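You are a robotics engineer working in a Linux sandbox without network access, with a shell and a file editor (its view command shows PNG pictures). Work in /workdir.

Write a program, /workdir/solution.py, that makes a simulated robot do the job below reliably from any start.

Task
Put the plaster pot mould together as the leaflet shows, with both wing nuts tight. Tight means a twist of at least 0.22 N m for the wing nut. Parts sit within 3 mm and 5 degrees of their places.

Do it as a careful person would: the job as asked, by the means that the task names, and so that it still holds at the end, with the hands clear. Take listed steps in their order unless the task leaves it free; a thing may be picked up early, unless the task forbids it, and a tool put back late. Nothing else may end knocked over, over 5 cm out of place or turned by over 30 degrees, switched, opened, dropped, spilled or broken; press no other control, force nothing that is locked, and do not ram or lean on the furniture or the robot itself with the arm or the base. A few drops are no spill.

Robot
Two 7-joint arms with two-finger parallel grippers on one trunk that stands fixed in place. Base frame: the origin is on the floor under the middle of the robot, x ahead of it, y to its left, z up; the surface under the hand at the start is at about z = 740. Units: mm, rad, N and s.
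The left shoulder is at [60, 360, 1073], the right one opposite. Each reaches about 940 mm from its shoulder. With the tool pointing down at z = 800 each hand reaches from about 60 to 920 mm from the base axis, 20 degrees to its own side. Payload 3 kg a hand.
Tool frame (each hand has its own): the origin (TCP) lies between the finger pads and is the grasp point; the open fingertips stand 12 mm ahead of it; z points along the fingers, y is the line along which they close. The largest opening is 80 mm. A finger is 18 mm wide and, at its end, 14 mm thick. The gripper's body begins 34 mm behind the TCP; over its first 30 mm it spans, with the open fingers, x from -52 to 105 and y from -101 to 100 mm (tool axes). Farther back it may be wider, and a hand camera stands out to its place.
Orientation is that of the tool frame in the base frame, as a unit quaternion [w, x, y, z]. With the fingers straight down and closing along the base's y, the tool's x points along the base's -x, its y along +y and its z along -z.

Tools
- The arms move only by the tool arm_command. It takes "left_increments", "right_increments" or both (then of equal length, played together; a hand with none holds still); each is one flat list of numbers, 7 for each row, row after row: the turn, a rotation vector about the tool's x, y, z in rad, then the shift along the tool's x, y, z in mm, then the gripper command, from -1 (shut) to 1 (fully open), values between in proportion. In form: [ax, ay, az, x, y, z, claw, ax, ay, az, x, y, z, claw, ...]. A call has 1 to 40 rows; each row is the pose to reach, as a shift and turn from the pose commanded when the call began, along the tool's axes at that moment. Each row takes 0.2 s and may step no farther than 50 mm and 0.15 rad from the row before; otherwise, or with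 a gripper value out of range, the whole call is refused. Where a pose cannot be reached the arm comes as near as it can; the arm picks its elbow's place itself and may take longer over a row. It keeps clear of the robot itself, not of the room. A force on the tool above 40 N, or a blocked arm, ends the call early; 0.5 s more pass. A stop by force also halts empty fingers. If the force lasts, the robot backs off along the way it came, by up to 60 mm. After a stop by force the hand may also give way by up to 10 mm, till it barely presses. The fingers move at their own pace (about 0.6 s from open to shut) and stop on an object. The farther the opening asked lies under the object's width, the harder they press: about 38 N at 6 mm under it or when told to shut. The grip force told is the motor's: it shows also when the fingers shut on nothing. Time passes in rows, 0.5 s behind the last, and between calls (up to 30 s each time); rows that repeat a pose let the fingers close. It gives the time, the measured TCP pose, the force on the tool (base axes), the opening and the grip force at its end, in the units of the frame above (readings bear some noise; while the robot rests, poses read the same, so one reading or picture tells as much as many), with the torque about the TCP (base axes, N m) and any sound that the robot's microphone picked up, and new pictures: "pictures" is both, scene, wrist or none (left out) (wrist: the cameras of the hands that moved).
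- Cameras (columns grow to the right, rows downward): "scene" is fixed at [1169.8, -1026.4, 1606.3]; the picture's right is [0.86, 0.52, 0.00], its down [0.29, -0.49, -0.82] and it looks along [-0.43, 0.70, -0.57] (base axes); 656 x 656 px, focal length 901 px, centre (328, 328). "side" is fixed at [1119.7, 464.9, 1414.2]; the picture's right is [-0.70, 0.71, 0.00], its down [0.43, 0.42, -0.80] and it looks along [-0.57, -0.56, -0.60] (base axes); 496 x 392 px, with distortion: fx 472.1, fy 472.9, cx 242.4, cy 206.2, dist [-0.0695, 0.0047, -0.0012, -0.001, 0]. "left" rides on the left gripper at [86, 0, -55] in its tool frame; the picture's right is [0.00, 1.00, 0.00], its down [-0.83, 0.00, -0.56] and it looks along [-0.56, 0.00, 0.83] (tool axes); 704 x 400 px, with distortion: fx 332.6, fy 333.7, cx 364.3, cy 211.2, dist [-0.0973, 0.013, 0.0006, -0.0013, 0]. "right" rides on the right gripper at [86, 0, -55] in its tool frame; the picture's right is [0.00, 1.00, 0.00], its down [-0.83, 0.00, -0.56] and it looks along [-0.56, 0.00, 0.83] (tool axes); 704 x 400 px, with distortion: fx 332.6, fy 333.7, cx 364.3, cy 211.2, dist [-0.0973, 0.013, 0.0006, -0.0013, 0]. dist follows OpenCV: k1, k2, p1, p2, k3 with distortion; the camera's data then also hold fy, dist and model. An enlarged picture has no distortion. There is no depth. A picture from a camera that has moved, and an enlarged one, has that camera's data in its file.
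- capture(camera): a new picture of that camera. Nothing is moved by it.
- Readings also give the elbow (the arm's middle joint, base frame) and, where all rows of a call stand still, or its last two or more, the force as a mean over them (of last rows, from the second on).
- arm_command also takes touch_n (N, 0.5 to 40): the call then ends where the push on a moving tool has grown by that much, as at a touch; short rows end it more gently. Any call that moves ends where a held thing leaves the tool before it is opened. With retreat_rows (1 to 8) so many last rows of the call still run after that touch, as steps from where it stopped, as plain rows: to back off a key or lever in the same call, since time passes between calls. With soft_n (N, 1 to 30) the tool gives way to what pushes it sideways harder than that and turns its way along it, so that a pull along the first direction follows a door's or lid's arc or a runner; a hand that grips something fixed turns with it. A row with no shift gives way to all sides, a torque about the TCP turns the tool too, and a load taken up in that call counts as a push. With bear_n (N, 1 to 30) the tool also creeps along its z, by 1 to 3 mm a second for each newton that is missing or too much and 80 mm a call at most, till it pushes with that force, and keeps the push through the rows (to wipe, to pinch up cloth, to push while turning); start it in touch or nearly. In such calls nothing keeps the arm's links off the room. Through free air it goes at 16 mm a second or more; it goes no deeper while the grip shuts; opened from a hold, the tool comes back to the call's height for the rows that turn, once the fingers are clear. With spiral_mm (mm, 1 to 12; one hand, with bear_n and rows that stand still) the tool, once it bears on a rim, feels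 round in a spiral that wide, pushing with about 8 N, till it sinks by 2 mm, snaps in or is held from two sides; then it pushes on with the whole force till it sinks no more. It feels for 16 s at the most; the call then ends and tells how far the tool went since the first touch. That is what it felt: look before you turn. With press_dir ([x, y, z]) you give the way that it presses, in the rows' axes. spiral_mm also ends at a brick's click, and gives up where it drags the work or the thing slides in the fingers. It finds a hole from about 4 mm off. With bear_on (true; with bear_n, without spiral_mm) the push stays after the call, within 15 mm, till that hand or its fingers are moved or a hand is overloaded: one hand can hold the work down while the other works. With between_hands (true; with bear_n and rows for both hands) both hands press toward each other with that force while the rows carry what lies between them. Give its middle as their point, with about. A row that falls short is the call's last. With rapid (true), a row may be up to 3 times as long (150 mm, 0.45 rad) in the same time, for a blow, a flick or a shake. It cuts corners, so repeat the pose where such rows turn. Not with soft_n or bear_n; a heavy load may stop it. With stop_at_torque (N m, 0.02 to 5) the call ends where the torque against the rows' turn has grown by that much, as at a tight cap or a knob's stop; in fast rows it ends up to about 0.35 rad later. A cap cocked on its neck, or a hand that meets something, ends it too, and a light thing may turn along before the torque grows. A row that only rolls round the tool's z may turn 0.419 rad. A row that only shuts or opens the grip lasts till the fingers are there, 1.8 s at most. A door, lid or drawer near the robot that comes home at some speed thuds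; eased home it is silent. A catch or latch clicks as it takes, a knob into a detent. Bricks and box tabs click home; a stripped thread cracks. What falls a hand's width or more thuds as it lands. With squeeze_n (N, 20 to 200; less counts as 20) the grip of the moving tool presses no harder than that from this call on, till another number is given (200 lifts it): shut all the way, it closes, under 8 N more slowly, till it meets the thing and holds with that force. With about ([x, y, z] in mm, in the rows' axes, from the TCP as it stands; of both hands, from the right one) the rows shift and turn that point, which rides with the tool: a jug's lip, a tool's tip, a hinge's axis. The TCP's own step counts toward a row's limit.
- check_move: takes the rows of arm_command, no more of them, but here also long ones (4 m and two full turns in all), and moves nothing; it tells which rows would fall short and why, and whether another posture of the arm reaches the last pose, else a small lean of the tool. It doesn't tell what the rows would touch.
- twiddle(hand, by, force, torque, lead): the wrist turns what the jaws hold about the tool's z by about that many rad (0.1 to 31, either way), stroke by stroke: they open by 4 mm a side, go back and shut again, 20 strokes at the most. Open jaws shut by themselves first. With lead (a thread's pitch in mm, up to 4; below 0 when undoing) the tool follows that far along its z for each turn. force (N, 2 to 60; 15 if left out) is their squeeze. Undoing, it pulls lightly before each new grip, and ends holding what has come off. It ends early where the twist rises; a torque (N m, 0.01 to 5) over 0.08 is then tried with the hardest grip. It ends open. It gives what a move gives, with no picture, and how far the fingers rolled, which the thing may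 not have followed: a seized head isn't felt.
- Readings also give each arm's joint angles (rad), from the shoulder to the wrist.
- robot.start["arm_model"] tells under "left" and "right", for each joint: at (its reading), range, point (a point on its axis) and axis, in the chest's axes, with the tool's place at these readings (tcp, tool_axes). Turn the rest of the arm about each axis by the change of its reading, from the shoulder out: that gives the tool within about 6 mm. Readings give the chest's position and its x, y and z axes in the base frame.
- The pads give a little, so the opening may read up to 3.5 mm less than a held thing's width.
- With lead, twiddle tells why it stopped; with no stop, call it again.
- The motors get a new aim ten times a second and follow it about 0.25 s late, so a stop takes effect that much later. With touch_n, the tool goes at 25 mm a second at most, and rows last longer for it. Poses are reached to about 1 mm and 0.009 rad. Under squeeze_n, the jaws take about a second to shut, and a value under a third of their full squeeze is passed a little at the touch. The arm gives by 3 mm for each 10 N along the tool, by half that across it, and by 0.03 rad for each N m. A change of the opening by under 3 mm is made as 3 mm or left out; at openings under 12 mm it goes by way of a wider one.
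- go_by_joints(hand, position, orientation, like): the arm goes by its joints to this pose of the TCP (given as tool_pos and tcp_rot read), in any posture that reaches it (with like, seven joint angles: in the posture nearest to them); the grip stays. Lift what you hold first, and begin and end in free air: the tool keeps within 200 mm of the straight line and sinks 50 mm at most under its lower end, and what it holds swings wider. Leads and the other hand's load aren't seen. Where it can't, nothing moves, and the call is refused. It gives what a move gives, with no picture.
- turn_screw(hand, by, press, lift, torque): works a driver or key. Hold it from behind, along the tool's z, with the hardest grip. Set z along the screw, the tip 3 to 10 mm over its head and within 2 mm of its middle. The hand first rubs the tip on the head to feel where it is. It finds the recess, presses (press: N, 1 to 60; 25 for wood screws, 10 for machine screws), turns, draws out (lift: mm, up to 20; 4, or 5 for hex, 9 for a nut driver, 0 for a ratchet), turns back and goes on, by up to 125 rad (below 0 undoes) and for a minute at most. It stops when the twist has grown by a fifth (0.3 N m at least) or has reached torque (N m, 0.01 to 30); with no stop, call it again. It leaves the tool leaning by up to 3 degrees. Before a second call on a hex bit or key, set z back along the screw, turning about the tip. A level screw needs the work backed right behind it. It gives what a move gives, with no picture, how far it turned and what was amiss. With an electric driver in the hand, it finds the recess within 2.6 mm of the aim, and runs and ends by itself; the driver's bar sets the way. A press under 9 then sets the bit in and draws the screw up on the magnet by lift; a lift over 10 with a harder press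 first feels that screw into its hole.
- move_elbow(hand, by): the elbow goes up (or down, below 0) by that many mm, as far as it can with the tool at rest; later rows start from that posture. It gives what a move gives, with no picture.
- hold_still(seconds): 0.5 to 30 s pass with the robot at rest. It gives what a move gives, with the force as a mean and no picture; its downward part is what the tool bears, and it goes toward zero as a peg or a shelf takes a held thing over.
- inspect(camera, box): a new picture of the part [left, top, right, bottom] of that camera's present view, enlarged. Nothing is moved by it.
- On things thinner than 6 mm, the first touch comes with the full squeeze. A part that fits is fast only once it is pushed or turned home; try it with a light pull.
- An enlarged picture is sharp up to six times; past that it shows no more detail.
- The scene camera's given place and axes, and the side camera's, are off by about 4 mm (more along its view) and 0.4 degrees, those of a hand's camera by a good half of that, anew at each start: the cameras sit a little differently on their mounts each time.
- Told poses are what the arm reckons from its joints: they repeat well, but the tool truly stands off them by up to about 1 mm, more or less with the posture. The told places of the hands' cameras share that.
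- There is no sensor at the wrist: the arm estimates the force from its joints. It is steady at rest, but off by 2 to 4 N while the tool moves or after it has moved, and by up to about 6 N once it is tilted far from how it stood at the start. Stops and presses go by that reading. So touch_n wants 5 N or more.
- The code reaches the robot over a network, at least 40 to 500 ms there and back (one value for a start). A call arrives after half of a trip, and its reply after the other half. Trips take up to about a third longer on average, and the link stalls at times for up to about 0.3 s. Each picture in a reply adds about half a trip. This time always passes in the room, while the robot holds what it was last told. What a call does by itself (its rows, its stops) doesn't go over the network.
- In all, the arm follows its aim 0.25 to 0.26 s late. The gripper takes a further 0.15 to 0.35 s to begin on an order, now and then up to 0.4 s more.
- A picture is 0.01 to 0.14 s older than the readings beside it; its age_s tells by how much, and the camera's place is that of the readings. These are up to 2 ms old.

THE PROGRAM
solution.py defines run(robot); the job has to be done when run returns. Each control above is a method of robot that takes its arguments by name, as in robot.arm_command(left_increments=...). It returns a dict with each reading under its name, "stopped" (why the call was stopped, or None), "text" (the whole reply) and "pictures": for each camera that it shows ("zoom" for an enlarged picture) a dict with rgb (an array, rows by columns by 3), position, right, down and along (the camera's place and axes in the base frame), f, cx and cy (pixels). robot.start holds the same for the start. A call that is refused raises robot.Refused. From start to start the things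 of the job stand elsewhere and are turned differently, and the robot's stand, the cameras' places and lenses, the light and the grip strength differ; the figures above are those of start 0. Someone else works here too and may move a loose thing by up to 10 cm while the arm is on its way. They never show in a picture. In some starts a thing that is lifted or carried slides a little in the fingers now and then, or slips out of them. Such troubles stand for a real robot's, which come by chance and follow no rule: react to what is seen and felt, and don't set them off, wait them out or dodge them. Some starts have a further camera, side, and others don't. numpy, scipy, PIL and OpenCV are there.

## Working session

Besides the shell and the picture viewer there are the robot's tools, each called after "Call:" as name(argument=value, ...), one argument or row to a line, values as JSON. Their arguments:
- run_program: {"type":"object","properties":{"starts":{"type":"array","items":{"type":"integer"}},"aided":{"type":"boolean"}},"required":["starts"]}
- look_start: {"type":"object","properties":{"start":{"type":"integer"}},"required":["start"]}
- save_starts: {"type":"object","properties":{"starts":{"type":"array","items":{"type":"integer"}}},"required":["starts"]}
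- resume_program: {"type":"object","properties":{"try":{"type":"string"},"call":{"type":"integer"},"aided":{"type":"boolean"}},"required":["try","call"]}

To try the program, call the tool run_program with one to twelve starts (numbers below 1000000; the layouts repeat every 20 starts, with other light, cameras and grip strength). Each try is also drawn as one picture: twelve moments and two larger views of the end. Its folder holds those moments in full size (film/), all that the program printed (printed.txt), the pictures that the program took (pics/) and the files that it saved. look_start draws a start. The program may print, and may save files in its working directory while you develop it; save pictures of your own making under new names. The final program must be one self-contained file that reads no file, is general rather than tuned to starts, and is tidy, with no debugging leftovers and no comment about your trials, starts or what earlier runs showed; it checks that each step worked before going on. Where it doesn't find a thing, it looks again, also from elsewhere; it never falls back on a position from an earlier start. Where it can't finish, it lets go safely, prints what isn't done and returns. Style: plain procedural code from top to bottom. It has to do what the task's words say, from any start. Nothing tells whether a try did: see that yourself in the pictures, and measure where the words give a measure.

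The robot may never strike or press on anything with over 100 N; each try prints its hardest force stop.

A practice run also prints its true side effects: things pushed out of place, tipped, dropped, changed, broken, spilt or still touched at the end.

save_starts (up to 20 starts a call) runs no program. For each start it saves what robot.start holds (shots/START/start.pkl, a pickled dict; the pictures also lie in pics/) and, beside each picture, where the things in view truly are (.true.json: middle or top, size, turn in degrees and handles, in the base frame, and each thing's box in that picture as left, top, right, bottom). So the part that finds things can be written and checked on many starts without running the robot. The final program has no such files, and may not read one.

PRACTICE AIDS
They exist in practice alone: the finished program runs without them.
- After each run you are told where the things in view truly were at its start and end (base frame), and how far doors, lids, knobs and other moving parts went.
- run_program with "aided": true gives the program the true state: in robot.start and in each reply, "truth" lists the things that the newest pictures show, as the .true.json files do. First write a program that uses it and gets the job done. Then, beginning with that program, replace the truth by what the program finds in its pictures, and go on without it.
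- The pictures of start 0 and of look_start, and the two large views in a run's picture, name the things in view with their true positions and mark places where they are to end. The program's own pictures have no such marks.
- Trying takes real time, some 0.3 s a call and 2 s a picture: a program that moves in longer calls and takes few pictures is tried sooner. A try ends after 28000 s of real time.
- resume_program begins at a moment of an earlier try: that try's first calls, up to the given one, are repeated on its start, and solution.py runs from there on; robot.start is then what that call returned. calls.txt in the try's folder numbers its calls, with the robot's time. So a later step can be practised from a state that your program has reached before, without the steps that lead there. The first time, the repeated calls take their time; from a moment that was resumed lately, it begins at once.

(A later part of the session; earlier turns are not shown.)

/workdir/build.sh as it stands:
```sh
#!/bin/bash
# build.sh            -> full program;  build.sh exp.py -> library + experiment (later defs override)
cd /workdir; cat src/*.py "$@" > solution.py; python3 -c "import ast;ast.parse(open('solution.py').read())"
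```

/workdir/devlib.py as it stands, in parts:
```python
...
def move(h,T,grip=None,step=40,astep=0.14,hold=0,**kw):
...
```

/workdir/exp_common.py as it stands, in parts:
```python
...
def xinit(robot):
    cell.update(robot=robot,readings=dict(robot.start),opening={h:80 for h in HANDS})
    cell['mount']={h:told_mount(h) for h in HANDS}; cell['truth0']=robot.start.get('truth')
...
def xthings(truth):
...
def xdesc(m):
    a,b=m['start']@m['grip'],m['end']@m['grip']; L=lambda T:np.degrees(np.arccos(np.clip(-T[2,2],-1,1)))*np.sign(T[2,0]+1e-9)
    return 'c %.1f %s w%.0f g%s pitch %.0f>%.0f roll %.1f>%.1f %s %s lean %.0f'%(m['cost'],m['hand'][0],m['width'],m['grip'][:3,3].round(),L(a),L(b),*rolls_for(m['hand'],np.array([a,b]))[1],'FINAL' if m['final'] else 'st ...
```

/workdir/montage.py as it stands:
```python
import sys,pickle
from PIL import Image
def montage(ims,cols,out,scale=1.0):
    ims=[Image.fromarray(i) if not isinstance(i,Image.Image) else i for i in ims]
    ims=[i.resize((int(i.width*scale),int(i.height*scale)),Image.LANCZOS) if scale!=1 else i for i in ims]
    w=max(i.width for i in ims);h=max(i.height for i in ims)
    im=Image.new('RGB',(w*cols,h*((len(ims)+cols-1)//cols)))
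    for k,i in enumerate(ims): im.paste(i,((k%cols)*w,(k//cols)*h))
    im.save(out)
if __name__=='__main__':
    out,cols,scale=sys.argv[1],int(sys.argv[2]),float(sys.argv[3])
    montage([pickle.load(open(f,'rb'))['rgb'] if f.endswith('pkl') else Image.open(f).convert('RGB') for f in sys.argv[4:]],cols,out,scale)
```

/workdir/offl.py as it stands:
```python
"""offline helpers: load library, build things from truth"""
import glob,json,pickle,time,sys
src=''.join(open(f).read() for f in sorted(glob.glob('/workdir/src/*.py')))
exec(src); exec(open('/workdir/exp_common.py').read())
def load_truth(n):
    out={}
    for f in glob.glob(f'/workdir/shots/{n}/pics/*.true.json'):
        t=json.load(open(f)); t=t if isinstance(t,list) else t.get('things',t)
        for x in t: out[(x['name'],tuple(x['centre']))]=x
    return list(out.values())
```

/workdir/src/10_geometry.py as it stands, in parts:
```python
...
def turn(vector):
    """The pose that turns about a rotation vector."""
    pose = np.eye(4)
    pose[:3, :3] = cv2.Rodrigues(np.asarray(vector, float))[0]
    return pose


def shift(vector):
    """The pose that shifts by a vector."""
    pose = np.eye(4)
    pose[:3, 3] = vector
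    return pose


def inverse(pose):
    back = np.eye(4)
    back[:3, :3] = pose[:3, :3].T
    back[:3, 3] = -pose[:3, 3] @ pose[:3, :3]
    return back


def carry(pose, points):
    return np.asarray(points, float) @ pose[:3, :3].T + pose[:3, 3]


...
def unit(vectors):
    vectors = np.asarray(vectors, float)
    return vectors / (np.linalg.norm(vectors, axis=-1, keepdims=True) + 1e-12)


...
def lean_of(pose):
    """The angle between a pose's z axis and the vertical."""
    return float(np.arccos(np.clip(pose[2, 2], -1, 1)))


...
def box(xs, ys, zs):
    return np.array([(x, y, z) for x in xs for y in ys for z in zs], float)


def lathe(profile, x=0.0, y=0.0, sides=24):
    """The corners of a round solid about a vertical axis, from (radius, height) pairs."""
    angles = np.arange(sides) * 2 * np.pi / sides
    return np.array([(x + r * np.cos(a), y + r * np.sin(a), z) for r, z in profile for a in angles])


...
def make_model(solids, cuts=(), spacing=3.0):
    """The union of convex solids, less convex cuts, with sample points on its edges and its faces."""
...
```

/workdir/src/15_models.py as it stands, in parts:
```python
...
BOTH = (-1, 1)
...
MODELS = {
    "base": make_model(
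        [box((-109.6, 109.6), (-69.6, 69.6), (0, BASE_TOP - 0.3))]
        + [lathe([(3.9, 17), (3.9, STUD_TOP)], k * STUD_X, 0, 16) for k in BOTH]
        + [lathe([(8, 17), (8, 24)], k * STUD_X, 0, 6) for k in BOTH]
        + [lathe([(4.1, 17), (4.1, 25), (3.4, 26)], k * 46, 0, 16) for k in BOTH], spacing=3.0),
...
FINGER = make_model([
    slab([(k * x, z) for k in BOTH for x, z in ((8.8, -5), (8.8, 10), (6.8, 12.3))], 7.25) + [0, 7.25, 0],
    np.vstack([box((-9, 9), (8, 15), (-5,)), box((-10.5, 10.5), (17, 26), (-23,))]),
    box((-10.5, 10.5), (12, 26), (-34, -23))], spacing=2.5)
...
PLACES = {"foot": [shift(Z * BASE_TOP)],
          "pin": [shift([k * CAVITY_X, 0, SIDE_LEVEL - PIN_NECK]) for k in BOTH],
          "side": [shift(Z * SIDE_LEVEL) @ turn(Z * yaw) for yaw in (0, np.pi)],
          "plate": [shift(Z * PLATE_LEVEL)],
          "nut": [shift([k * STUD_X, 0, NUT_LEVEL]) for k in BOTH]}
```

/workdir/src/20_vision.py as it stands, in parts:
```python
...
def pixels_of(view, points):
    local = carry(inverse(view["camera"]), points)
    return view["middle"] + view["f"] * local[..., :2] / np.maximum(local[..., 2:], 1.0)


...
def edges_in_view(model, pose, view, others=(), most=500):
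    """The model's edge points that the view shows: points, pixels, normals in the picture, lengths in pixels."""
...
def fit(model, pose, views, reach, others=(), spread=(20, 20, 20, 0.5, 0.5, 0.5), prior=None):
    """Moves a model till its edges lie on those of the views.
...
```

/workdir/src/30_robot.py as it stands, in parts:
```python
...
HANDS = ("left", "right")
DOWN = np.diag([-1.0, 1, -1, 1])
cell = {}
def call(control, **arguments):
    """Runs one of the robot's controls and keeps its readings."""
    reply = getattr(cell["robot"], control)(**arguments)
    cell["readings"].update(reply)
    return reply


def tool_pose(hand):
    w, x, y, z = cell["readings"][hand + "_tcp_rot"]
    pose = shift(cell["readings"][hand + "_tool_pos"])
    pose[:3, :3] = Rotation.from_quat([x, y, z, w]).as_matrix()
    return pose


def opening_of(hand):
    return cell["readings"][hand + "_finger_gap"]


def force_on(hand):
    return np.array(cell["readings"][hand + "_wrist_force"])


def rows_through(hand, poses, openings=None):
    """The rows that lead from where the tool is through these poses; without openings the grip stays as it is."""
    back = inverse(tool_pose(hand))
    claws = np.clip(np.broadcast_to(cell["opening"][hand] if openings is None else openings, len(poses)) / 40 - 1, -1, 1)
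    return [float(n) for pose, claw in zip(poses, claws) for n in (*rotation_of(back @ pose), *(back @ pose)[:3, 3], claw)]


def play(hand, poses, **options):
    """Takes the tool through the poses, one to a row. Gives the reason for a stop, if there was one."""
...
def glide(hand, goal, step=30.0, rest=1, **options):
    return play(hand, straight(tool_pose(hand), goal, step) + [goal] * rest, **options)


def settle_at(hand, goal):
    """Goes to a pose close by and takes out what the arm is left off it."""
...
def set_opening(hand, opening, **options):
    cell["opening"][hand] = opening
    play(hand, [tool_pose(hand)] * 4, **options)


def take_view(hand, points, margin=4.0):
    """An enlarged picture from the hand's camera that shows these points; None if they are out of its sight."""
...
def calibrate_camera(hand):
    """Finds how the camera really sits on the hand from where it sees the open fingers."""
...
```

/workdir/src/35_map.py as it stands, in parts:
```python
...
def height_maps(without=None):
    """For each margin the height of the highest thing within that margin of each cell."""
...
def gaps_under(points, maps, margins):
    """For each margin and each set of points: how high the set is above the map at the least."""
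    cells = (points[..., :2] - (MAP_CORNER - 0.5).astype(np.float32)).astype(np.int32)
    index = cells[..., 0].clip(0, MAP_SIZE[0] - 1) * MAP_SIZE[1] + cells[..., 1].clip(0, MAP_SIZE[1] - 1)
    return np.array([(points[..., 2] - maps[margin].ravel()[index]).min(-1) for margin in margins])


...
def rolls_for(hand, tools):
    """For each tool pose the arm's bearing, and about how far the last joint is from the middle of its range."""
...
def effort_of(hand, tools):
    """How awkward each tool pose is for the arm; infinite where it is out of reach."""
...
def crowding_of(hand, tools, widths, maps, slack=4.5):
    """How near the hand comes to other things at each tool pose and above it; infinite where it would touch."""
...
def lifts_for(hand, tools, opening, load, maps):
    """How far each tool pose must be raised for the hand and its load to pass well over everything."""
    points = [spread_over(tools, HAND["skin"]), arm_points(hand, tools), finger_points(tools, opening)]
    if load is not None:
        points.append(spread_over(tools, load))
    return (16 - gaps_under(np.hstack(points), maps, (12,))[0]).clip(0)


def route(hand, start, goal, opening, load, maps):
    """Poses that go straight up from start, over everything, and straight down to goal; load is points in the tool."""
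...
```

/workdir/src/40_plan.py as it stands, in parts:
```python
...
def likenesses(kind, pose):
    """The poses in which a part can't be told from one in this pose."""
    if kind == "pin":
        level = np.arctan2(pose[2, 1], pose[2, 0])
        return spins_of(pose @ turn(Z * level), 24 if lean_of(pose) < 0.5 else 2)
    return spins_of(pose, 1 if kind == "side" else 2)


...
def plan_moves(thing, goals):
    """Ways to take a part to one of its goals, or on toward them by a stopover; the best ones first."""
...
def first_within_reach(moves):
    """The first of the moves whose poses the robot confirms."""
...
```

```bash
cd /workdir; cat > src/50_moves.py <<'E'


# ---------------------------------------------------------------- moving and looking

PARKED = {hand: shift([470, HANDED[hand] * 500, 1090]) @ DOWN for hand in HANDS}


def middle_of(thing):
    return carry(thing["pose"], MODELS[thing["kind"]]["centre"])


def follow_load(hand):
    """Lets the part that a hand holds go where the hand is."""
    cell["load"]["pose"] = tool_pose(hand) @ cell["grasp"]


def travel(hand, goal):
    """Takes a hand and its load to a pose, over everything on the table and with the other hand out of the way."""
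    other = HANDS[hand == "left"]
    if cell["busy"] == other:
        cell["busy"] = None
        travel(other, PARKED[other])
    cell["busy"] = hand
    load = carry(cell["grasp"], MODELS[cell["load"]["kind"]]["skin"]) if cell["load"] else None
    opening = max(opening_of(hand), cell["opening"][hand])
    stopped = play(hand, route(hand, tool_pose(hand), goal, opening, load, height_maps(without=cell["load"])) + [goal])
    if cell["load"]:
        follow_load(hand)
    return not stopped and np.linalg.norm(tool_pose(hand)[:3, 3] - goal[:3, 3]) < 4


def viewpoints(point, distance, without=None):
    """The hand best placed to look at a point, and two poses from which its camera sees it from different sides."""
    maps = height_maps(without)
    turns = np.array([turn(Z * yaw) @ DOWN @ turn(Y * pitch)
                      for yaw in np.arange(12) * np.pi / 6 for pitch in (-0.1, 0.2, 0.5)])
    pairs = []
    for hand in HANDS:
        cameras = turns @ cell["mount"][hand]
        sights = cameras[:, :3, 2]
        tools = turns.copy()
        tools[:, :3, 3] = point - cameras[:, :3, 3] - sights * distance
        lifts = lifts_for(hand, tools, 80, None, height_maps())
        tools[:, 2, 3] += lifts
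        rays = point - sights[:, None] * np.linspace(30, distance, 60)[:, None]
        costs = effort_of(hand, tools) + lifts / 8 + 6 * (gaps_under(rays, maps, (4,))[0] < 0) + (hand != cell["busy"])
        apart = np.arccos(np.clip(sights @ sights.T, -1, 1))
        rolls = rolls_for(hand, tools)[1]
        both = costs[:, None] + costs + 12 * (0.75 - apart).clip(0) + 0.5 * np.abs(rolls[:, None] - rolls)
        first, second = np.unravel_index(both.argmin(), both.shape)
        pairs.append((both.min(), hand, [tools[first], tools[second]]))
    return min(pairs, key=lambda pair: pair[0])[1:]


def neighbours_of(thing):
    """The models and poses of the things that may hide parts of this one."""
    return [(MODELS[other["kind"]], other["pose"]) for other in cell["things"]
            if other is not thing and np.linalg.norm(middle_of(other) - middle_of(thing))
            < MODELS[other["kind"]]["radius"] + MODELS[thing["kind"]]["radius"] + 50]


def outline_of(thing):
    return carry(thing["pose"], MODELS[thing["kind"]]["corners"])


def refit(thing, views, reach, spread):
    """Fits a thing to the views; its pose is taken over if they bear it out. Gives how well they do."""
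    pose, quality = fit(MODELS[thing["kind"]], thing["pose"], [view for view in views if view], reach,
                        neighbours_of(thing), spread)
    if quality > SEEN:
        thing["pose"] = pose
    return quality


def views_of(thing):
    """Two close views of a thing from different sides."""
    hand, tools = viewpoints(middle_of(thing), 150 + 1.3 * MODELS[thing["kind"]]["radius"], thing)
    cell["opening"][hand] = 80
    views = []
    for tool in tools:
        travel(hand, tool)
        views.append(take_view(hand, outline_of(thing), margin=12))
    return [view for view in views if view]


# ---------------------------------------------------------------- taking and placing

SEEN = 0.38
LOOSE = (5, 5, 3, 0.15, 0.15, 0.15)


def way_out(tool):
    """The direction nearest to straight up in which the fingers slide off what is between them."""
    return unit(Z - tool[:3, 1] * tool[2, 1])


def widest_opening(hand, tool, width, thing):
    """The opening, as generous as the things around allow, with which to come down on a part."""
    maps = height_maps(without=thing)
    slacks = [slack for slack in (10, 7, 4.5) if width + 2 * slack <= 80]
    crowding = [crowding_of(hand, tool[None], np.array([width]), maps, slack)[0] for slack in slacks]
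    return width + 2 * slacks[int(np.argmin(crowding))]


def press_to(hand, goal, force=7.0, step=4.0):
    """Moves gently till the goal or a touch. Gives how far short of the goal the tool is."""
    for _ in range(4):
        before = tool_pose(hand)
        stopped = glide(hand, goal, step, touch_n=force)
        if not stopped or np.linalg.norm(tool_pose(hand)[:3, 3] - before[:3, 3]) < 1.0:
            break
    return np.linalg.norm(tool_pose(hand)[:3, 3] - goal[:3, 3])


def take(thing, move, views):
    """Grips a part as the move says and lifts it. Tells whether the hand now holds it."""
    hand, width = move["hand"], move["width"]
    grip = inverse(thing["pose"]) @ move["start"] @ move["grip"]
    tool = thing["pose"] @ grip
    cell["opening"][hand] = widest_opening(hand, tool, width, thing)
    if not travel(hand, shift(way_out(tool) * 50) @ tool):
        return False
    view = take_view(hand, outline_of(thing), margin=8)
    if view and refit(thing, [view], 3, (1, 1, 0.7, 0.01, 0.01, 0.02)) < SEEN:
        return False
    note("hover", thing, [view])
    tool = thing["pose"] @ grip
    settle_at(hand, shift(way_out(tool) * 35) @ tool)
    short = press_to(hand, tool)
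    if short < 2.5:
        set_opening(hand, 0)
    note("gripped", hand=hand, short=short, width=width)
    if short >= 2.5 or abs(opening_of(hand) - width + 1.5) > 3.5:
        set_opening(hand, min(width + 12, 80))
        glide(hand, shift(way_out(tool) * 50) @ tool_pose(hand), step=15)
        return False
    cell.update(load=thing, grasp=inverse(tool_pose(hand)) @ thing["pose"], width=width)
    glide(hand, shift(Z * 20) @ tool_pose(hand), step=7, rest=0)
    follow_load(hand)
    return True


def still_held(hand):
    return abs(opening_of(hand) - cell["width"] + 1.5) < 4.5


def let_go(hand):
    """Opens the fingers a little and draws them off the part."""
    tool = tool_pose(hand)
    thing, cell["load"] = cell["load"], None
    set_opening(hand, widest_opening(hand, tool, cell["width"], thing) if cell["width"] > 15 else cell["width"] + 9)
    glide(hand, shift(way_out(tool) * 30) @ tool, step=8, rest=0)


def measure_load(hand, target=None, near=()):
    """Sees in one picture how the part lies in the hand, and where the target is that it goes onto."""
    thing = cell["load"]
    follow_load(hand)
    view = take_view(hand, np.vstack([outline_of(thing), *near]), margin=8)
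    quality = refit(thing, [view], 3, (2, 2, 2, 0.05, 0.05, 0.05))
    cell["grasp"] = inverse(tool_pose(hand)) @ thing["pose"]
    note("load", thing, [view], q=quality)
    if target:
        q = refit(target, [view], 2, (1.5, 1.5, 0.5, 0.003, 0.003, 0.01))
        note("target", target, [view], q=q)
    return quality
E
cat >> exp_common.py <<'E'
def note(what,thing=None,views=(),**kw):
    n=cell['n']=cell.get('n',0)+1; s='%d %s'%(n,what)
    if thing:
        T=thing['pose']; s+=' %s %s yaw %.1f lean %.1f'%(thing['kind'],T[:3,3],np.degrees(np.arctan2(T[1,0],T[0,0])),np.degrees(lean_of(T)))
        for k,v in enumerate(views):
            if v: xsave('n%03d_%d_%s'%(n,k,thing['kind']),v,[(MODELS[thing['kind']],T)],neighbours_of(thing))
    h=kw.pop('hand',None)
    if h: r=cell['readings']; s+=' p %s F %s Tz %.2f gap %.1f'%(np.array(r[h+'_tool_pos']),force_on(h),r[h+'_wrist_torque'][2],opening_of(h))
    print(s,*['%s %s'%(k,np.round(v,2) if isinstance(v,(float,np.ndarray)) else v) for k,v in kw.items()])
def xsave(name,view,items=(),others=()):
    im=view['rgb'].copy()
    for m,T in items:
        for p in edges_in_view(m,T,view,others,most=1500)[1]: cv2.circle(im,(int(round(p[0]*16)),int(round(p[1]*16))),8,(255,0,0),-1,cv2.LINE_AA,4)
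    cv2.imwrite(name+'.png',im[...,::-1])
    pickle.dump({**{k:v for k,v in view.items() if k not in('smooth','blinds')},'blinds':[b[1] for b in view['blinds']],'pose':items[0][1] if items else None},open(name+'.pkl','wb'))
E
cat > exp2.py <<'E'
def run(robot):
    xinit(robot); xthings(robot.start['truth']); cell.update(load=None,busy=None)
    for h in HANDS:
        travel(h,shift([620,HANDED[h]*330,1050])@DOWN@turn(Y*.44)); print('cal %.2f'%calibrate_camera(h)); travel(h,PARKED[h])
    base=[t for t in cell['things'] if t['kind']=='base'][0]
    v=views_of(base); note('base',base,v,q=refit(base,v,4,(5,5,3,.005,.005,.05)))
    foot=[t for t in cell['things'] if t['kind']=='foot'][0]
    for kind,places in PLACES.items():
        for th,place in zip([t for t in cell['things'] if t['kind']==kind],places):
            if kind=='nut': return
            v=views_of(th); note('seen',th,v,q=refit(th,v,4,LOOSE))
            m=first_within_reach(plan_moves(th,likenesses(kind,base['pose']@place))); print(xdesc(m)); h=m['hand']
            if not take(th,m,v): print('take failed'); return
            target=foot if kind in('pin','side') else base
            rel=inverse(target['pose'])@m['end']
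            up={'foot':14,'pin':18,'side':14,'plate':30}[kind]
            out=rel@shift(Y*(4 if kind=='side' else 0))
            travel(h,shift(Z*(up+30))@target['pose']@out@inverse(cell['grasp']))
            near=[carry(m['end'],box((-25,25),(-25,25),(0,))) ]
            measure_load(h,target,near)
            settle_at(h,shift(Z*up)@target['pose']@out@inverse(cell['grasp']))
            measure_load(h,target,near)
            goal=target['pose']@rel@inverse(cell['grasp'])
            if kind=='side': settle_at(h,shift(Z*7)@target['pose']@rel@shift(Y*.7)@inverse(cell['grasp']))
            else: settle_at(h,shift(Z*(up-4))@goal)
            note('over',hand=h)
            s=glide(h,shift(-Z*3)@goal,3,touch_n=7); note('touch',hand=h,high=tool_pose(h)[:3,3]-goal[:3,3],s=s)
            if tool_pose(h)[2,3]-goal[2,3]>1.5:
                r=call('arm_command',**{h+'_increments':rows_through(h,[tool_pose(h)]*2)},bear_n=10,spiral_mm=3,press_dir=[float(x) for x in -tool_pose(h)[2,:3]])
                note('spiral',hand=h,high=tool_pose(h)[:3,3]-goal[:3,3],s=r['stopped']); print(r['text'][-300:])
            follow_load(h); let_go(h)
            v=views_of(th); q=refit(th,v,3,LOOSE); note('placed',th,v,q=q); refit(base,v,2,(2,2,1,.005,.005,.02)); note('base',base); print('   off',(inverse(base['pose']@place)@th['pose'])[:3,3])
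E
./build.sh exp_common.py exp2.py
```

```text
(no output)
```

Call:
run_program(
  starts=[5],
  aided=true,
)

```text
start 5: the program ran to its end; ended at 317 s after 188 calls; force stops 0; side effects: none; picture: runs/008_start5/film.png
truly, at the start (base frame, mm): mould base middle [650.0, 60.0, 794.0], turned -37.0 degrees; plaster foot piece middle [655.0, 300.0, 763.0], turned -90.0 degrees; drain pin middle [541.0, 337.0, 764.0], turned -172.0 degrees; plaster side piece middle [757.0, 290.0, 775.0], turned -100.0 degrees; drain pin middle [608.0, 390.0, 764.0], turned 58.0 degrees; plaster side piece middle [552.0, -301.0, 775.0], turned -117.0 degrees; pouring plate middle [734.0, -203.0, 767.0], turned -91.0 degrees; wing nut middle [653.0, -188.0, 760.0], turned -105.0 degrees; wing nut middle [708.0, -345.0, 751.0], turned 145.0 degrees; ware board middle [660.0, 300.0, 752.0], turned -90.0 degrees; ware board middle [659.0, -201.0, 750.0], turned -91.0 degrees
truly, at the end (base frame, mm): mould base middle [650.0, 60.0, 794.0], turned -37.0 degrees; plaster foot piece middle [650.0, 60.0, 774.0], turned 143.0 degrees; drain pin middle [631.0, 75.0, 785.0], turned -36.0 degrees; plaster side piece middle [659.0, 72.0, 808.0], turned -37.0 degrees; drain pin middle [669.0, 45.0, 785.0], turned 171.0 degrees; plaster side piece middle [641.0, 49.0, 808.0], turned 143.0 degrees; pouring plate middle [650.0, 61.0, 834.0], turned 143.0 degrees; wing nut middle [653.0, -188.0, 760.0], turned -105.0 degrees; wing nut middle [708.0, -345.0, 751.0], turned 145.0 degrees; ware board middle [659.0, -201.0, 750.0], turned -91.0 degrees; leaflet middle [928.0, 2.0, 873.0], turned -88.0 degrees; ware board middle [660.0, 300.0, 752.0],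 turned -90.0 degrees
2.1 lean 0.1 q 0.76
40 load side [652.93  63.18 795.55] yaw -37.6 lean 0.6 q 0.8
41 target foot [650.23  60.4  759.96] yaw 142.2 lean 0.1 q 0.83
42 over p [659.7  72.1 827. ] F [ 0.7  1.2 -0.9] Tz 0.02 gap 28.9
43 touch p [659.1  71.5 820.2] F [1.1 2.  2.3] Tz 0.03 gap 28.9 high [-0.12  0.06  0.42] s stopped in row 5 (left hand): the force on the tool changed by as much as was asked; the commanded pose now lies on the row's line, as far along as the tool got
44 placed side [649.42  60.52 781.73] yaw -38.2 lean 0.6 q 0.7
45 base base [649.83  60.75 741.39] yaw -37.8 lean 0.2
   off [-0.31 -0.47  0.34]
46 seen side [ 539.64 -294.87  747.95] yaw -116.7 lean 0.0 q 0.88
c 3.6 r w14 g[-24.  22.  44.] pitch -0>0 roll -0.2>2.0 FINAL [650.  61. 781.] lean 0
47 hover side [ 539.3  -294.84  748.16] yaw -116.8 lean 0.1
48 gripped p [ 569.5 -283.2  792.6] F [ 0.7 -0.7  0.1] Tz 0.15 gap 13.3 short 0.24 width 14.5
49 load side [646.93  55.78 818.95] yaw 142.6 lean 3.4 q 0.8
50 target foot [651.09  59.7  759.96] yaw 142.2 lean 0.1 q 0.56
51 load side [648.96  56.46 795.02] yaw 142.2 lean 0.2 q 0.79
52 target foot [651.17  59.64 759.96] yaw 142.1 lean 0.2 q 0.74
53 over p [655.7  26.2 836.3] F [ 1.1  1.3 -1.3] Tz -0.01 gap 12.9
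54 touch p [656.1  26.8 829.2] F [-0.6 -0.7 -0.6] Tz -0.12 gap 12.9 high [ 0.16 -0.28  0.04] s stopped in row 5 (right hand): the force on the tool changed by as much as was asked; the commanded pose now lies on the row's line, as far along as the tool got
55 placed side [650.64  59.03 781.12] yaw 142.3 lean 0.7 q 0.76
56 base base [650.31  58.39 741.11] yaw -37.5 lean 0.2
   off [ 0.14 -0.61  0.01]
57 seen plate [ 733.98 -203.54  760.46] yaw -91.1 lean 0.1 q 0.81
c 1.8 r w58 g[ 0.  0. 14.] pitch 0>-0 roll -0.5>-1.1 FINAL [650.  59. 827.] lean 0
58 hover plate [ 734.21 -203.78  760.08] yaw -91.1 lean 0.1
59 gripped p [ 733.3 -203.8  773.8] F [ 2.1 -0.2 -0.9] Tz 0.01 gap 57.7 short 1.28 width 58
60 load plate [650.19  58.65 887.02] yaw 142.4 lean 0.3 q 0.85
61 target base [650.25  58.86 741.11] yaw -37.6 lean 0.2 q 0.49
62 load plate [650.44  58.16 857.02] yaw 142.6 lean 0.4 q 0.85
63 target base [649.53  59.49 741.09] yaw -37.5 lean 0.2 q 0.47
64 over p [649.5  59.8 866.6] F [ 0.2  0.9 -1.3] Tz -0.05 gap 57.7
65 touch p [650.1  60.2 841. ] F [ 0.7 -1.   3.5] Tz -0.09 gap 57.7 high [0.64 0.35 0.13] s None
66 placed plate [649.87  59.82 827.51] yaw 142.5 lean 0.2 q 0.88
67 base base [650.04  58.84 740.94] yaw -37.6 lean 0.1
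   off [-0.75  0.51  0.57]
```

```bash
cd /workdir; head -48 runs/008_start5/printed.txt | cut -c1-150; ls runs/008_start5/*.png | tr '\n' ' ' | sed 's#runs/008_start5/##g'
```

```text
cal 0.85
cal 0.84
1 base base [650.57  59.59 740.81] yaw -37.6 lean 0.1 q 0.78
2 seen foot [655.2  300.34 748.69] yaw -90.2 lean 0.1 q 0.82
c 6.0 l w58 g[30.  0. 17.] pitch -0>0 roll -0.7>0.6 FINAL [651.  60. 759.] lean 0
3 hover foot [655.3  300.42 748.73] yaw -90.2 lean 0.1
4 gripped p [655.5 330.6 766.4] F [1.2 0.6 0.8] Tz 0.01 gap 57.7 short 0.39 width 58
5 load foot [652.89  57.74 797.54] yaw 142.3 lean 7.6 q 0.79
6 target base [651.32  60.25 740.99] yaw -37.7 lean 0.3 q 0.63
7 load foot [651.06  60.43 773.39] yaw 142.2 lean 0.5 q 0.72
8 target base [650.78  60.25 741.12] yaw -37.7 lean 0.3 q 0.88
9 over p [675.5  41.9 789.6] F [ 0.7  0.1 -2. ] Tz 0.06 gap 57.7
10 touch p [675.3  41.8 780.5] F [1.3 2.1 1.2] Tz 0.08 gap 57.7 high [-0.06  0.46  0.79] s stopped in row 6 (left hand): the force on the tool changed
11 placed foot [650.95  60.17 759.32] yaw 142.4 lean 0.2 q 0.79
12 base base [650.66  60.29 741.06] yaw -37.6 lean 0.1
   off [0.27 0.09 0.26]
13 seen pin [541.15 337.12 748.36] yaw -170.0 lean 0.6 q 0.4
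c 1.4 l w12 g[ 0.  0. 27.] pitch -1>0 roll -1.4>0.7 FINAL [632.  75. 770.] lean 0
14 hover pin [540.96 337.4  747.84] yaw -170.1 lean 0.6
15 gripped p [540.8 337.3 775.7] F [0.2 0.7 2.1] Tz 0.07 gap 10.7 short 0.62 width 12
16 load pin [631.88  74.67 818.12] yaw -34.4 lean 0.8 q 0.58
17 target foot [650.83  59.99 760.1 ] yaw 142.2 lean 0.2 q 0.83
18 load pin [631.07  75.15 787.95] yaw -33.8 lean 0.8 q 0.59
19 target foot [650.73  59.94 759.96] yaw 142.2 lean 0.2 q 0.81
20 over p [630.1  74.3 812.9] F [1.9 0.7 0.3] Tz -0.06 gap 10.7
21 touch p [631.2  74.6 796.8] F [ 1.1 -0.1  2. ] Tz 0.21 gap 10.7 high [ 1.09  0.37 -1.52] s stopped in row 7 (left hand): the force on the tool chan
22 placed pin [630.56  75.61 769.67] yaw -35.5 lean 1.0 q 0.57
23 base base [649.97  60.38 740.77] yaw -37.9 lean 0.2
   off [-0.76  0.11  0.32]
24 seen pin [608.3  390.68 748.43] yaw 53.6 lean 0.3 q 0.47
c 2.4 l w12 g[ 2.  0. 30.] pitch -15>-15 roll 0.8>1.0 FINAL [669.  46. 769.] lean 0
25 hover pin [609.15 390.77 747.99] yaw 53.7 lean 0.8
26 gripped p [607.1 390.7 777.7] F [0.3 1.7 2.9] Tz 0.03 gap 10.7 short 0.31 width 12
27 load pin [669.63  46.25 814.38] yaw 166.4 lean 1.0 q 0.54
28 target foot [649.99  60.6  759.77] yaw 142.3 lean 0.2 q 0.86
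29 load pin [668.46  45.92 787.16] yaw 166.3 lean 0.3 q 0.62
30 target foot [649.92  60.6  759.88] yaw 142.3 lean 0.1 q 0.82
31 over p [668.8  43.6 814.8] F [-0.3  1.   0.5] Tz 0.14 gap 10.7
32 touch p [670.2  43.9 800.9] F [1.8 1.  1.3] Tz 0.01 gap 10.7 high [0.65 0.21 0.25] s stopped in row 7 (left hand): the force on the tool changed by
33 placed pin [668.83  45.98 770.03] yaw 162.4 lean 1.6 q 0.46
34 base base [649.97  60.22 741.36] yaw -37.5 lean 0.2
   off [-0.44  0.12  0.23]
35 seen side [742.93 292.96 749.01] yaw -99.9 lean 0.1 q 0.82
c 1.7 l w29 g[ 0. 14. 38.] pitch -0>0 roll -0.9>0.6 FINAL [650.  60. 781.] lean 0
36 hover side [743.12 293.11 748.72] yaw -99.9 lean 0.1
37 gripped p [757.1 290.9 787.2] F [ 1.  -0.4  0.6] Tz 0.17 gap 28.9 short 0.58 width 29.0
38 load side [653.46  62.83 824.89] yaw -37.6 lean 0.5 q 0.84
39 target foot [650.19  60.38 759.79] yaw 142.1 lean 0.1 q 0.76
film.png n001_0_base.png n001_1_base.png n002_0_foot.png n002_1_foot.png n003_0_foot.png n005_0_foot.png n006_0_base.png n007_0_foot.png n008_0_base.png n011_0_foot.png n011_1_foot.png n013_0_pin.png n013_1_pin.png n014_0_pin.png n016_0_pin.png n017_0_foot.png n018_0_pin.png n019_0_foot.png n022_0_pin.png n022_1_pin.png n024_0_pin.png n024_1_pin.png n025_0_pin.png n027_0_pin.png n028_0_foot.png n029_0_pin.png n030_0_foot.png n033_0_pin.png n033_1_pin.png n035_0_side.png n035_1_side.png n036_0_side.png n038_0_side.png n039_0_foot.png n040_0_side.png n041_0_foot.png n044_0_side.png n044_1_side.png n046_0_side.png n046_1_side.png n047_0_side.png n049_0_side.png n050_0_foot.png n051_0_side.png n052_0_foot.png n055_0_side.png n055_1_side.png n057_0_plate.png n057_1_plate.png n058_0_plate.png n060_0_plate.png n061_0_base.png n062_0_plate.png n063_0_base.png n066_0_plate.png n066_1_plate.png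 
```

View /workdir/runs/008_start5/film.png

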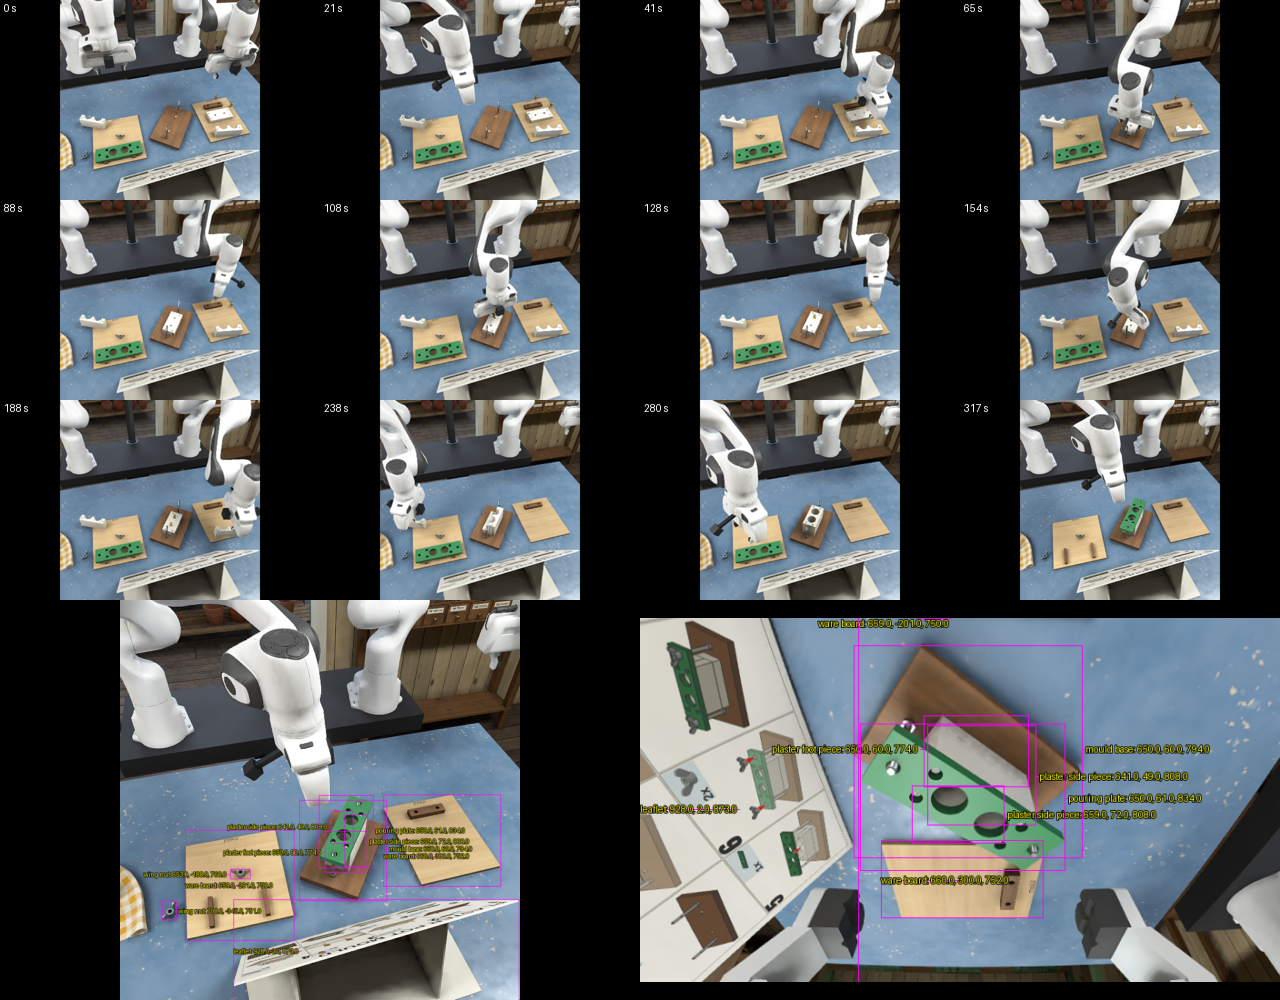

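```bash
cd /workdir; R=runs/008_start5; python3 montage.py tmp/m.png 2 0.9 $R/n001_0_base.png $R/n005_0_foot.png $R/n018_0_pin.png $R/n051_0_side.png $R/n063_0_base.png $R/n013_0_pin.png; cat dimfit.py | head -60
```

```text
import pickle,sys,time
for f in ('10_geometry','20_vision'): exec(open(f'/workdir/src/{f}.py').read())
from montage import montage
def loadview(f):
    p=pickle.load(open(f,'rb')); C=np.eye(4); C[:3,:3]=Rotation.from_matrix(np.stack([p['right'],p['down'],p['along']],1)).as_matrix(); C[:3,3]=p['position']
    v=make_view(p,C); v['raw']=p; return v
def draw(model,pose,view,others=(),im=None,col=(255,0,0)):
    im=view['rgb'].copy() if im is None else im
    _,px,n,l=edges_in_view(model,pose,view,others,most=3000)
    for p in px: cv2.circle(im,(int(round(p[0]*16)),int(round(p[1]*16))),8,col,-1,cv2.LINE_AA,4)
    return im
def natch(p,x,y,z): return lathe([(p['nr0'],z),(p['nr1'],z+p['nh'])],x,y,16)
def foot(p): return make_model([box((-58,58),(-29,29),(0,p['h']))]+[natch(p,x,y,p['h']) for x in(-p['nx'],p['nx']) for y in(-p['ny'],p['ny'])],
    [c for x in(-p['hx'],p['hx']) for c in (lathe([(p['r'],8),(p['r'],p['h']-p['c'])],x),lathe([(p['r'],p['h']-p['c']),(p['R'],p['h'])],x))])
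def half(prof,x): 
    c=lathe(prof,x); return c[c[:,1]>-1e-6]
def side(p): return make_model([box((-58,58),(0,p['w']),(0,p['h']))]+[natch(p,x,p['ny'],p['h']) for x in(-p['nx'],p['nx'])],[half([(p['r0'],0),(p['r1'],p['h'])],x) for x in(-p['hx'],p['hx'])])
def plate(p): return make_model([box((-96,96),(-29,29),(0,p['h']))],[lathe([(p['R'],0),(p['R'],p['h'])],x) for x in(-p['hx'],p['hx'])]+[lathe([(p['nr'],0),(p['nr'],p['h'])],x,y) for x in(-p['nx'],p['nx']) for y in(-p['ny'],p['ny'])]+
    [c for x in(-p['sx'],p['sx']) for c in (lathe([(p['r'],0),(p['r'],p['h']-p['c'])],x),lathe([(p['r'],p['h']-p['c']),(p['r2'],p['h'])],x))])
def base(p): return make_model([box((-110,110),(-p['w'],p['w']),(0,p['h']))]+[s for k in(-1,1) for s in (lathe([(p['sr'],p['h']),(p['sr'],p['sh'])],k*p['sx'],sides=16),lathe([(p['pr'],p['h']),(p['pr'],p['h']+p['ph']-1),(p['pr2'],p['h']+p['ph'])],k*p['px'],sides=16),lathe([(p['hr'],p['h']),(p['hr'],p['h']+p['hh'])],k*p['sx'],sides=6))],spacing=4)
def pin(p): return make_model([lathe([(p['r00'],0),(p['r0'],p['c0']),(p['r0'],p['s'])]),lathe([(p['r1'],p['s']),(p['r1'],30-p['c1']),(p['r2'],30)])],spacing=1)
def nut(p):
    w=[(p[f'x{i}'],p[f'z{i}']) for i in range(7)]
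    return make_model([lathe([(p['r0'],0),(p['r1'],p['h'])])]+[slab([(k*x,z) for x,z in w],p['t']) for k in(-1,1)],[lathe([(p['b'],0),(p['b'],p['h'])])],spacing=1)
N=dict(nr0=5.5,nr1=3.7,nh=6,nx=49,ny=15.5)
JOBS={'foot':(foot,dict(N,h=22,hx=24,r=4.2,R=5.5,c=1.3),[655,300,749],-90),
 'side':(side,dict(N,h=46,w=29,hx=24,r0=14,r1=19),[757-14.5*np.sin(np.radians(100)),290-14.5*np.cos(np.radians(100)),749],-100),
 'plate':(plate,dict(h=12,R=16,hx=24,nr=6,nx=49,ny=15.5,sx=80,r=4.6,r2=6,c=1.4),[734,-203,761],-91),
 'base':(base,dict(w=70,h=18,sr=4,sh=108,sx=80,pr=4,pr2=3,ph=8,px=45,hr=7.5,hh=5),[650,60,740],-37),
 'pin':(pin,dict(r00=3,r0=4,c0=1,s=12,r1=6,c1=1,r2=5),[608,390,749],0),
 'nut':(nut,dict(r0=9.5,r1=8,h=12,b=4.2,t=1.8,**{k:v for i,(x,z) in enumerate([(7.5,2),(14,5.5),(21.5,14),(21.5,18),(18.5,22),(12.5,21),(7.5,11.5)]) for k,v in ((f'x{i}',x),(f'z{i}',z))}),[653,-188,749],-105)}
if __name__=='__main__':
  ims=[]
  for name in sys.argv[1:]:
    fn,p,c,yaw=JOBS[name]; views=[loadview(f'runs/004_start5/{name}{i}.pkl') for i in range(3)]
    m=fn(p); T0=shift(c)@turn(Z*np.radians(yaw))
    Ts=[fit(m,T0,[v],4 if name not in('pin','nut') else 2.5,spread=(3,3,3,.01,.01,.02))[0] for v in views]
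    def sc(m,Ts,sg):
        tot=0
        for T,v in zip(Ts,views):
            _,px,n,l=edges_in_view(m,T,v,most=5000); o,cr=edge_peaks(v,px,n,int(sg*2.5)+1)
            tot+=np.minimum(l,10)@((cr*np.exp(-.5*(o/sg)**2)).max(1)-0.2)
        return tot
    for d,sg in ((1,4),(.5,3),(.5,2),(.25,1.5),(.25,1),(.1,1),(.1,1)):
        best=sc(m,Ts,sg)
        for k in p:
            for s in (d,-d):
                for rep in range(3):
                    q=dict(p); q[k]+=s
                    try: m2=fn(q); v=sc(m2,Ts,sg)
                    except Exception: break
                    if v>best+1e-3: p,m,best=q,m2,v
                    else: break
        res=[fit(m,T,[v],1,spread=(3,3,3,.01,.01,.02),prior=T0) for T,v in zip(Ts,views)]; Ts=[r[0] for r in res]
    print(name,{k:round(v,2) for k,v in p.items()},[round(r[1],2) for r in res]); print([ (T[:3,3].round(1).tolist(),round(np.degrees(lean_of(T)),2)) for T in Ts])
    ims+=[draw(m,T,v) for T,v in zip(Ts,views)][:2]
  montage(ims,2,'tmp/a.png')
```

View /workdir/tmp/m.png

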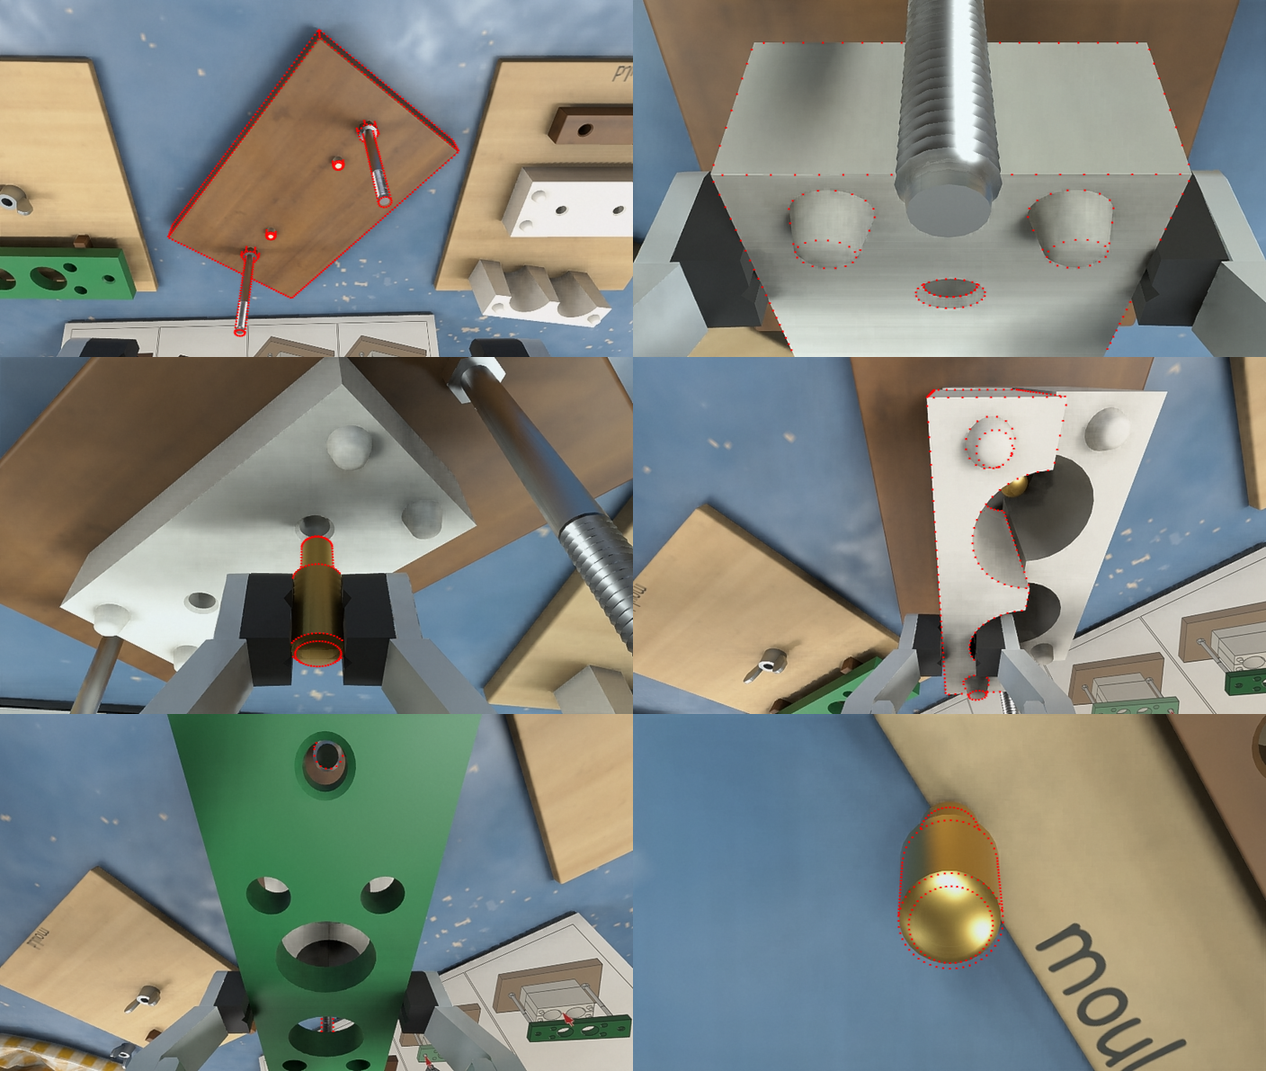

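```bash
cd /workdir; cat >> offl.py <<'E'
def loadview(f):
    p=pickle.load(open(f,'rb')); v=dict(p); v['smooth']=cv2.GaussianBlur(p['rgb'].astype(np.float32),(0,0),0.9); v['blinds']=[(FINGER,b) for b in p['blinds']]; return v
E
cat > t_base.py <<'E'
exec(open('/workdir/offl.py').read())
R='runs/008_start5/'
vs=[loadview(R+f) for f in('n001_0_base.pkl','n001_1_base.pkl')]
def mk(h,b,top,ph,hh,tip=4,tr=3.2):
    return make_model([np.vstack([box((-110,110),(-70,70),(0,h-b)),box((b-110,110-b),(b-70,70-b),(h,))])]
        +[lathe([(4,17),(4,top-tip)],k*80,0,16) for k in BOTH]+[lathe([(tr,top-tip),(tr,top)],k*80,0,16) for k in BOTH]+[lathe([(8,17),(8,h+hh)],k*80,0,6) for k in BOTH]+[lathe([(4.1,17),(4.1,h+ph-1),(3.4,h+ph)],k*46,0,16) for k in BOTH])
for h in(18,19,20,21):
  for b in(0.01,1,1.5):
    m=mk(h,b,108,7,5); T,q=fit(m,vs[0]['pose'],vs,2,spread=(3,3,3,.005,.005,.02)); print(h,b,T[:3,3],'%.3f'%q)
v=loadview(R+'n005_0_foot.pkl'); B=loadview(R+'n006_0_base.pkl')['pose']
im=v['rgb'].copy()
for z in range(98,110,2):
  for r in (3,4):
    for p in pixels_of(v,carry(B,[[80,-r,z],[80,r,z]])): cv2.circle(im,(int(p[0]),int(p[1])),1,(255,0,0) if z!=108 else (0,255,0),-1)
cv2.imwrite('tmp/a.png',cv2.resize(im[100:330,270:440,::-1],None,fx=3,fy=3))
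E
python3 t_base.py; tail -3 runs/008_start5/calls.txt
```

```text
18 0.01 [651.04  59.64 740.06] 0.742
18 1 [650.71  59.66 740.99] 0.738
18 1.5 [650.79  59.64 741.5 ] 0.683
19 0.01 [651.11  59.66 739.05] 0.736
19 1 [650.78  59.73 739.95] 0.730
19 1.5 [650.91  59.69 740.45] 0.680
20 0.01 [651.14  59.65 738.07] 0.720
20 1 [650.79  59.73 739.02] 0.714
20 1.5 [650.99  59.74 739.46] 0.669
21 0.01 [651.14  59.63 737.06] 0.697
21 1 [650.78  59.72 738.04] 0.689
21 1.5 [651.02  59.74 738.52] 0.653
186 312.4 s inspect
187 316.5 s arm_command
188 316.5 s inspect
```

View /workdir/tmp/a.png

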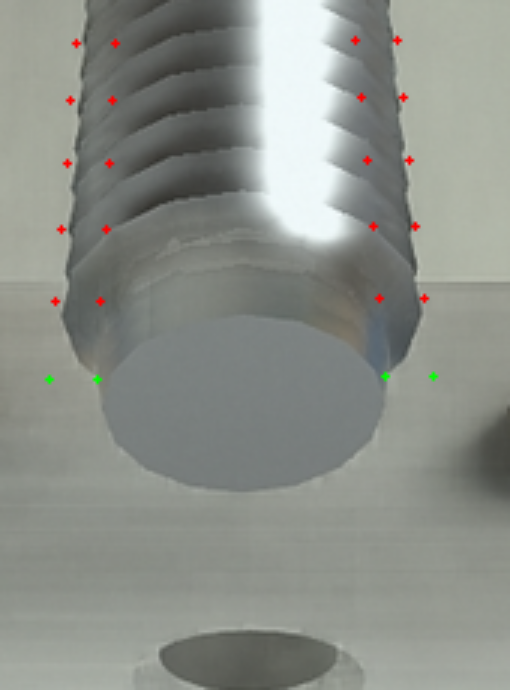

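```bash
cd /workdir; cat > t_b2.py <<'E'
exec(open('/workdir/offl.py').read())
R='runs/008_start5/'
a=loadview(R+'n011_0_foot.pkl')['rgb']; b=loadview(R+'n011_1_foot.pkl')['rgb']
c=pickle.load(open('runs/004_start5/base1.pkl','rb'))['rgb']; d=pickle.load(open('runs/004_start5/base2.pkl','rb'))['rgb']
cv2.imwrite('tmp/a.png',np.vstack([np.hstack([a,b]),np.hstack([c,d])])[...,::-1])
E
python3 t_b2.py
```

```text
(no output)
```

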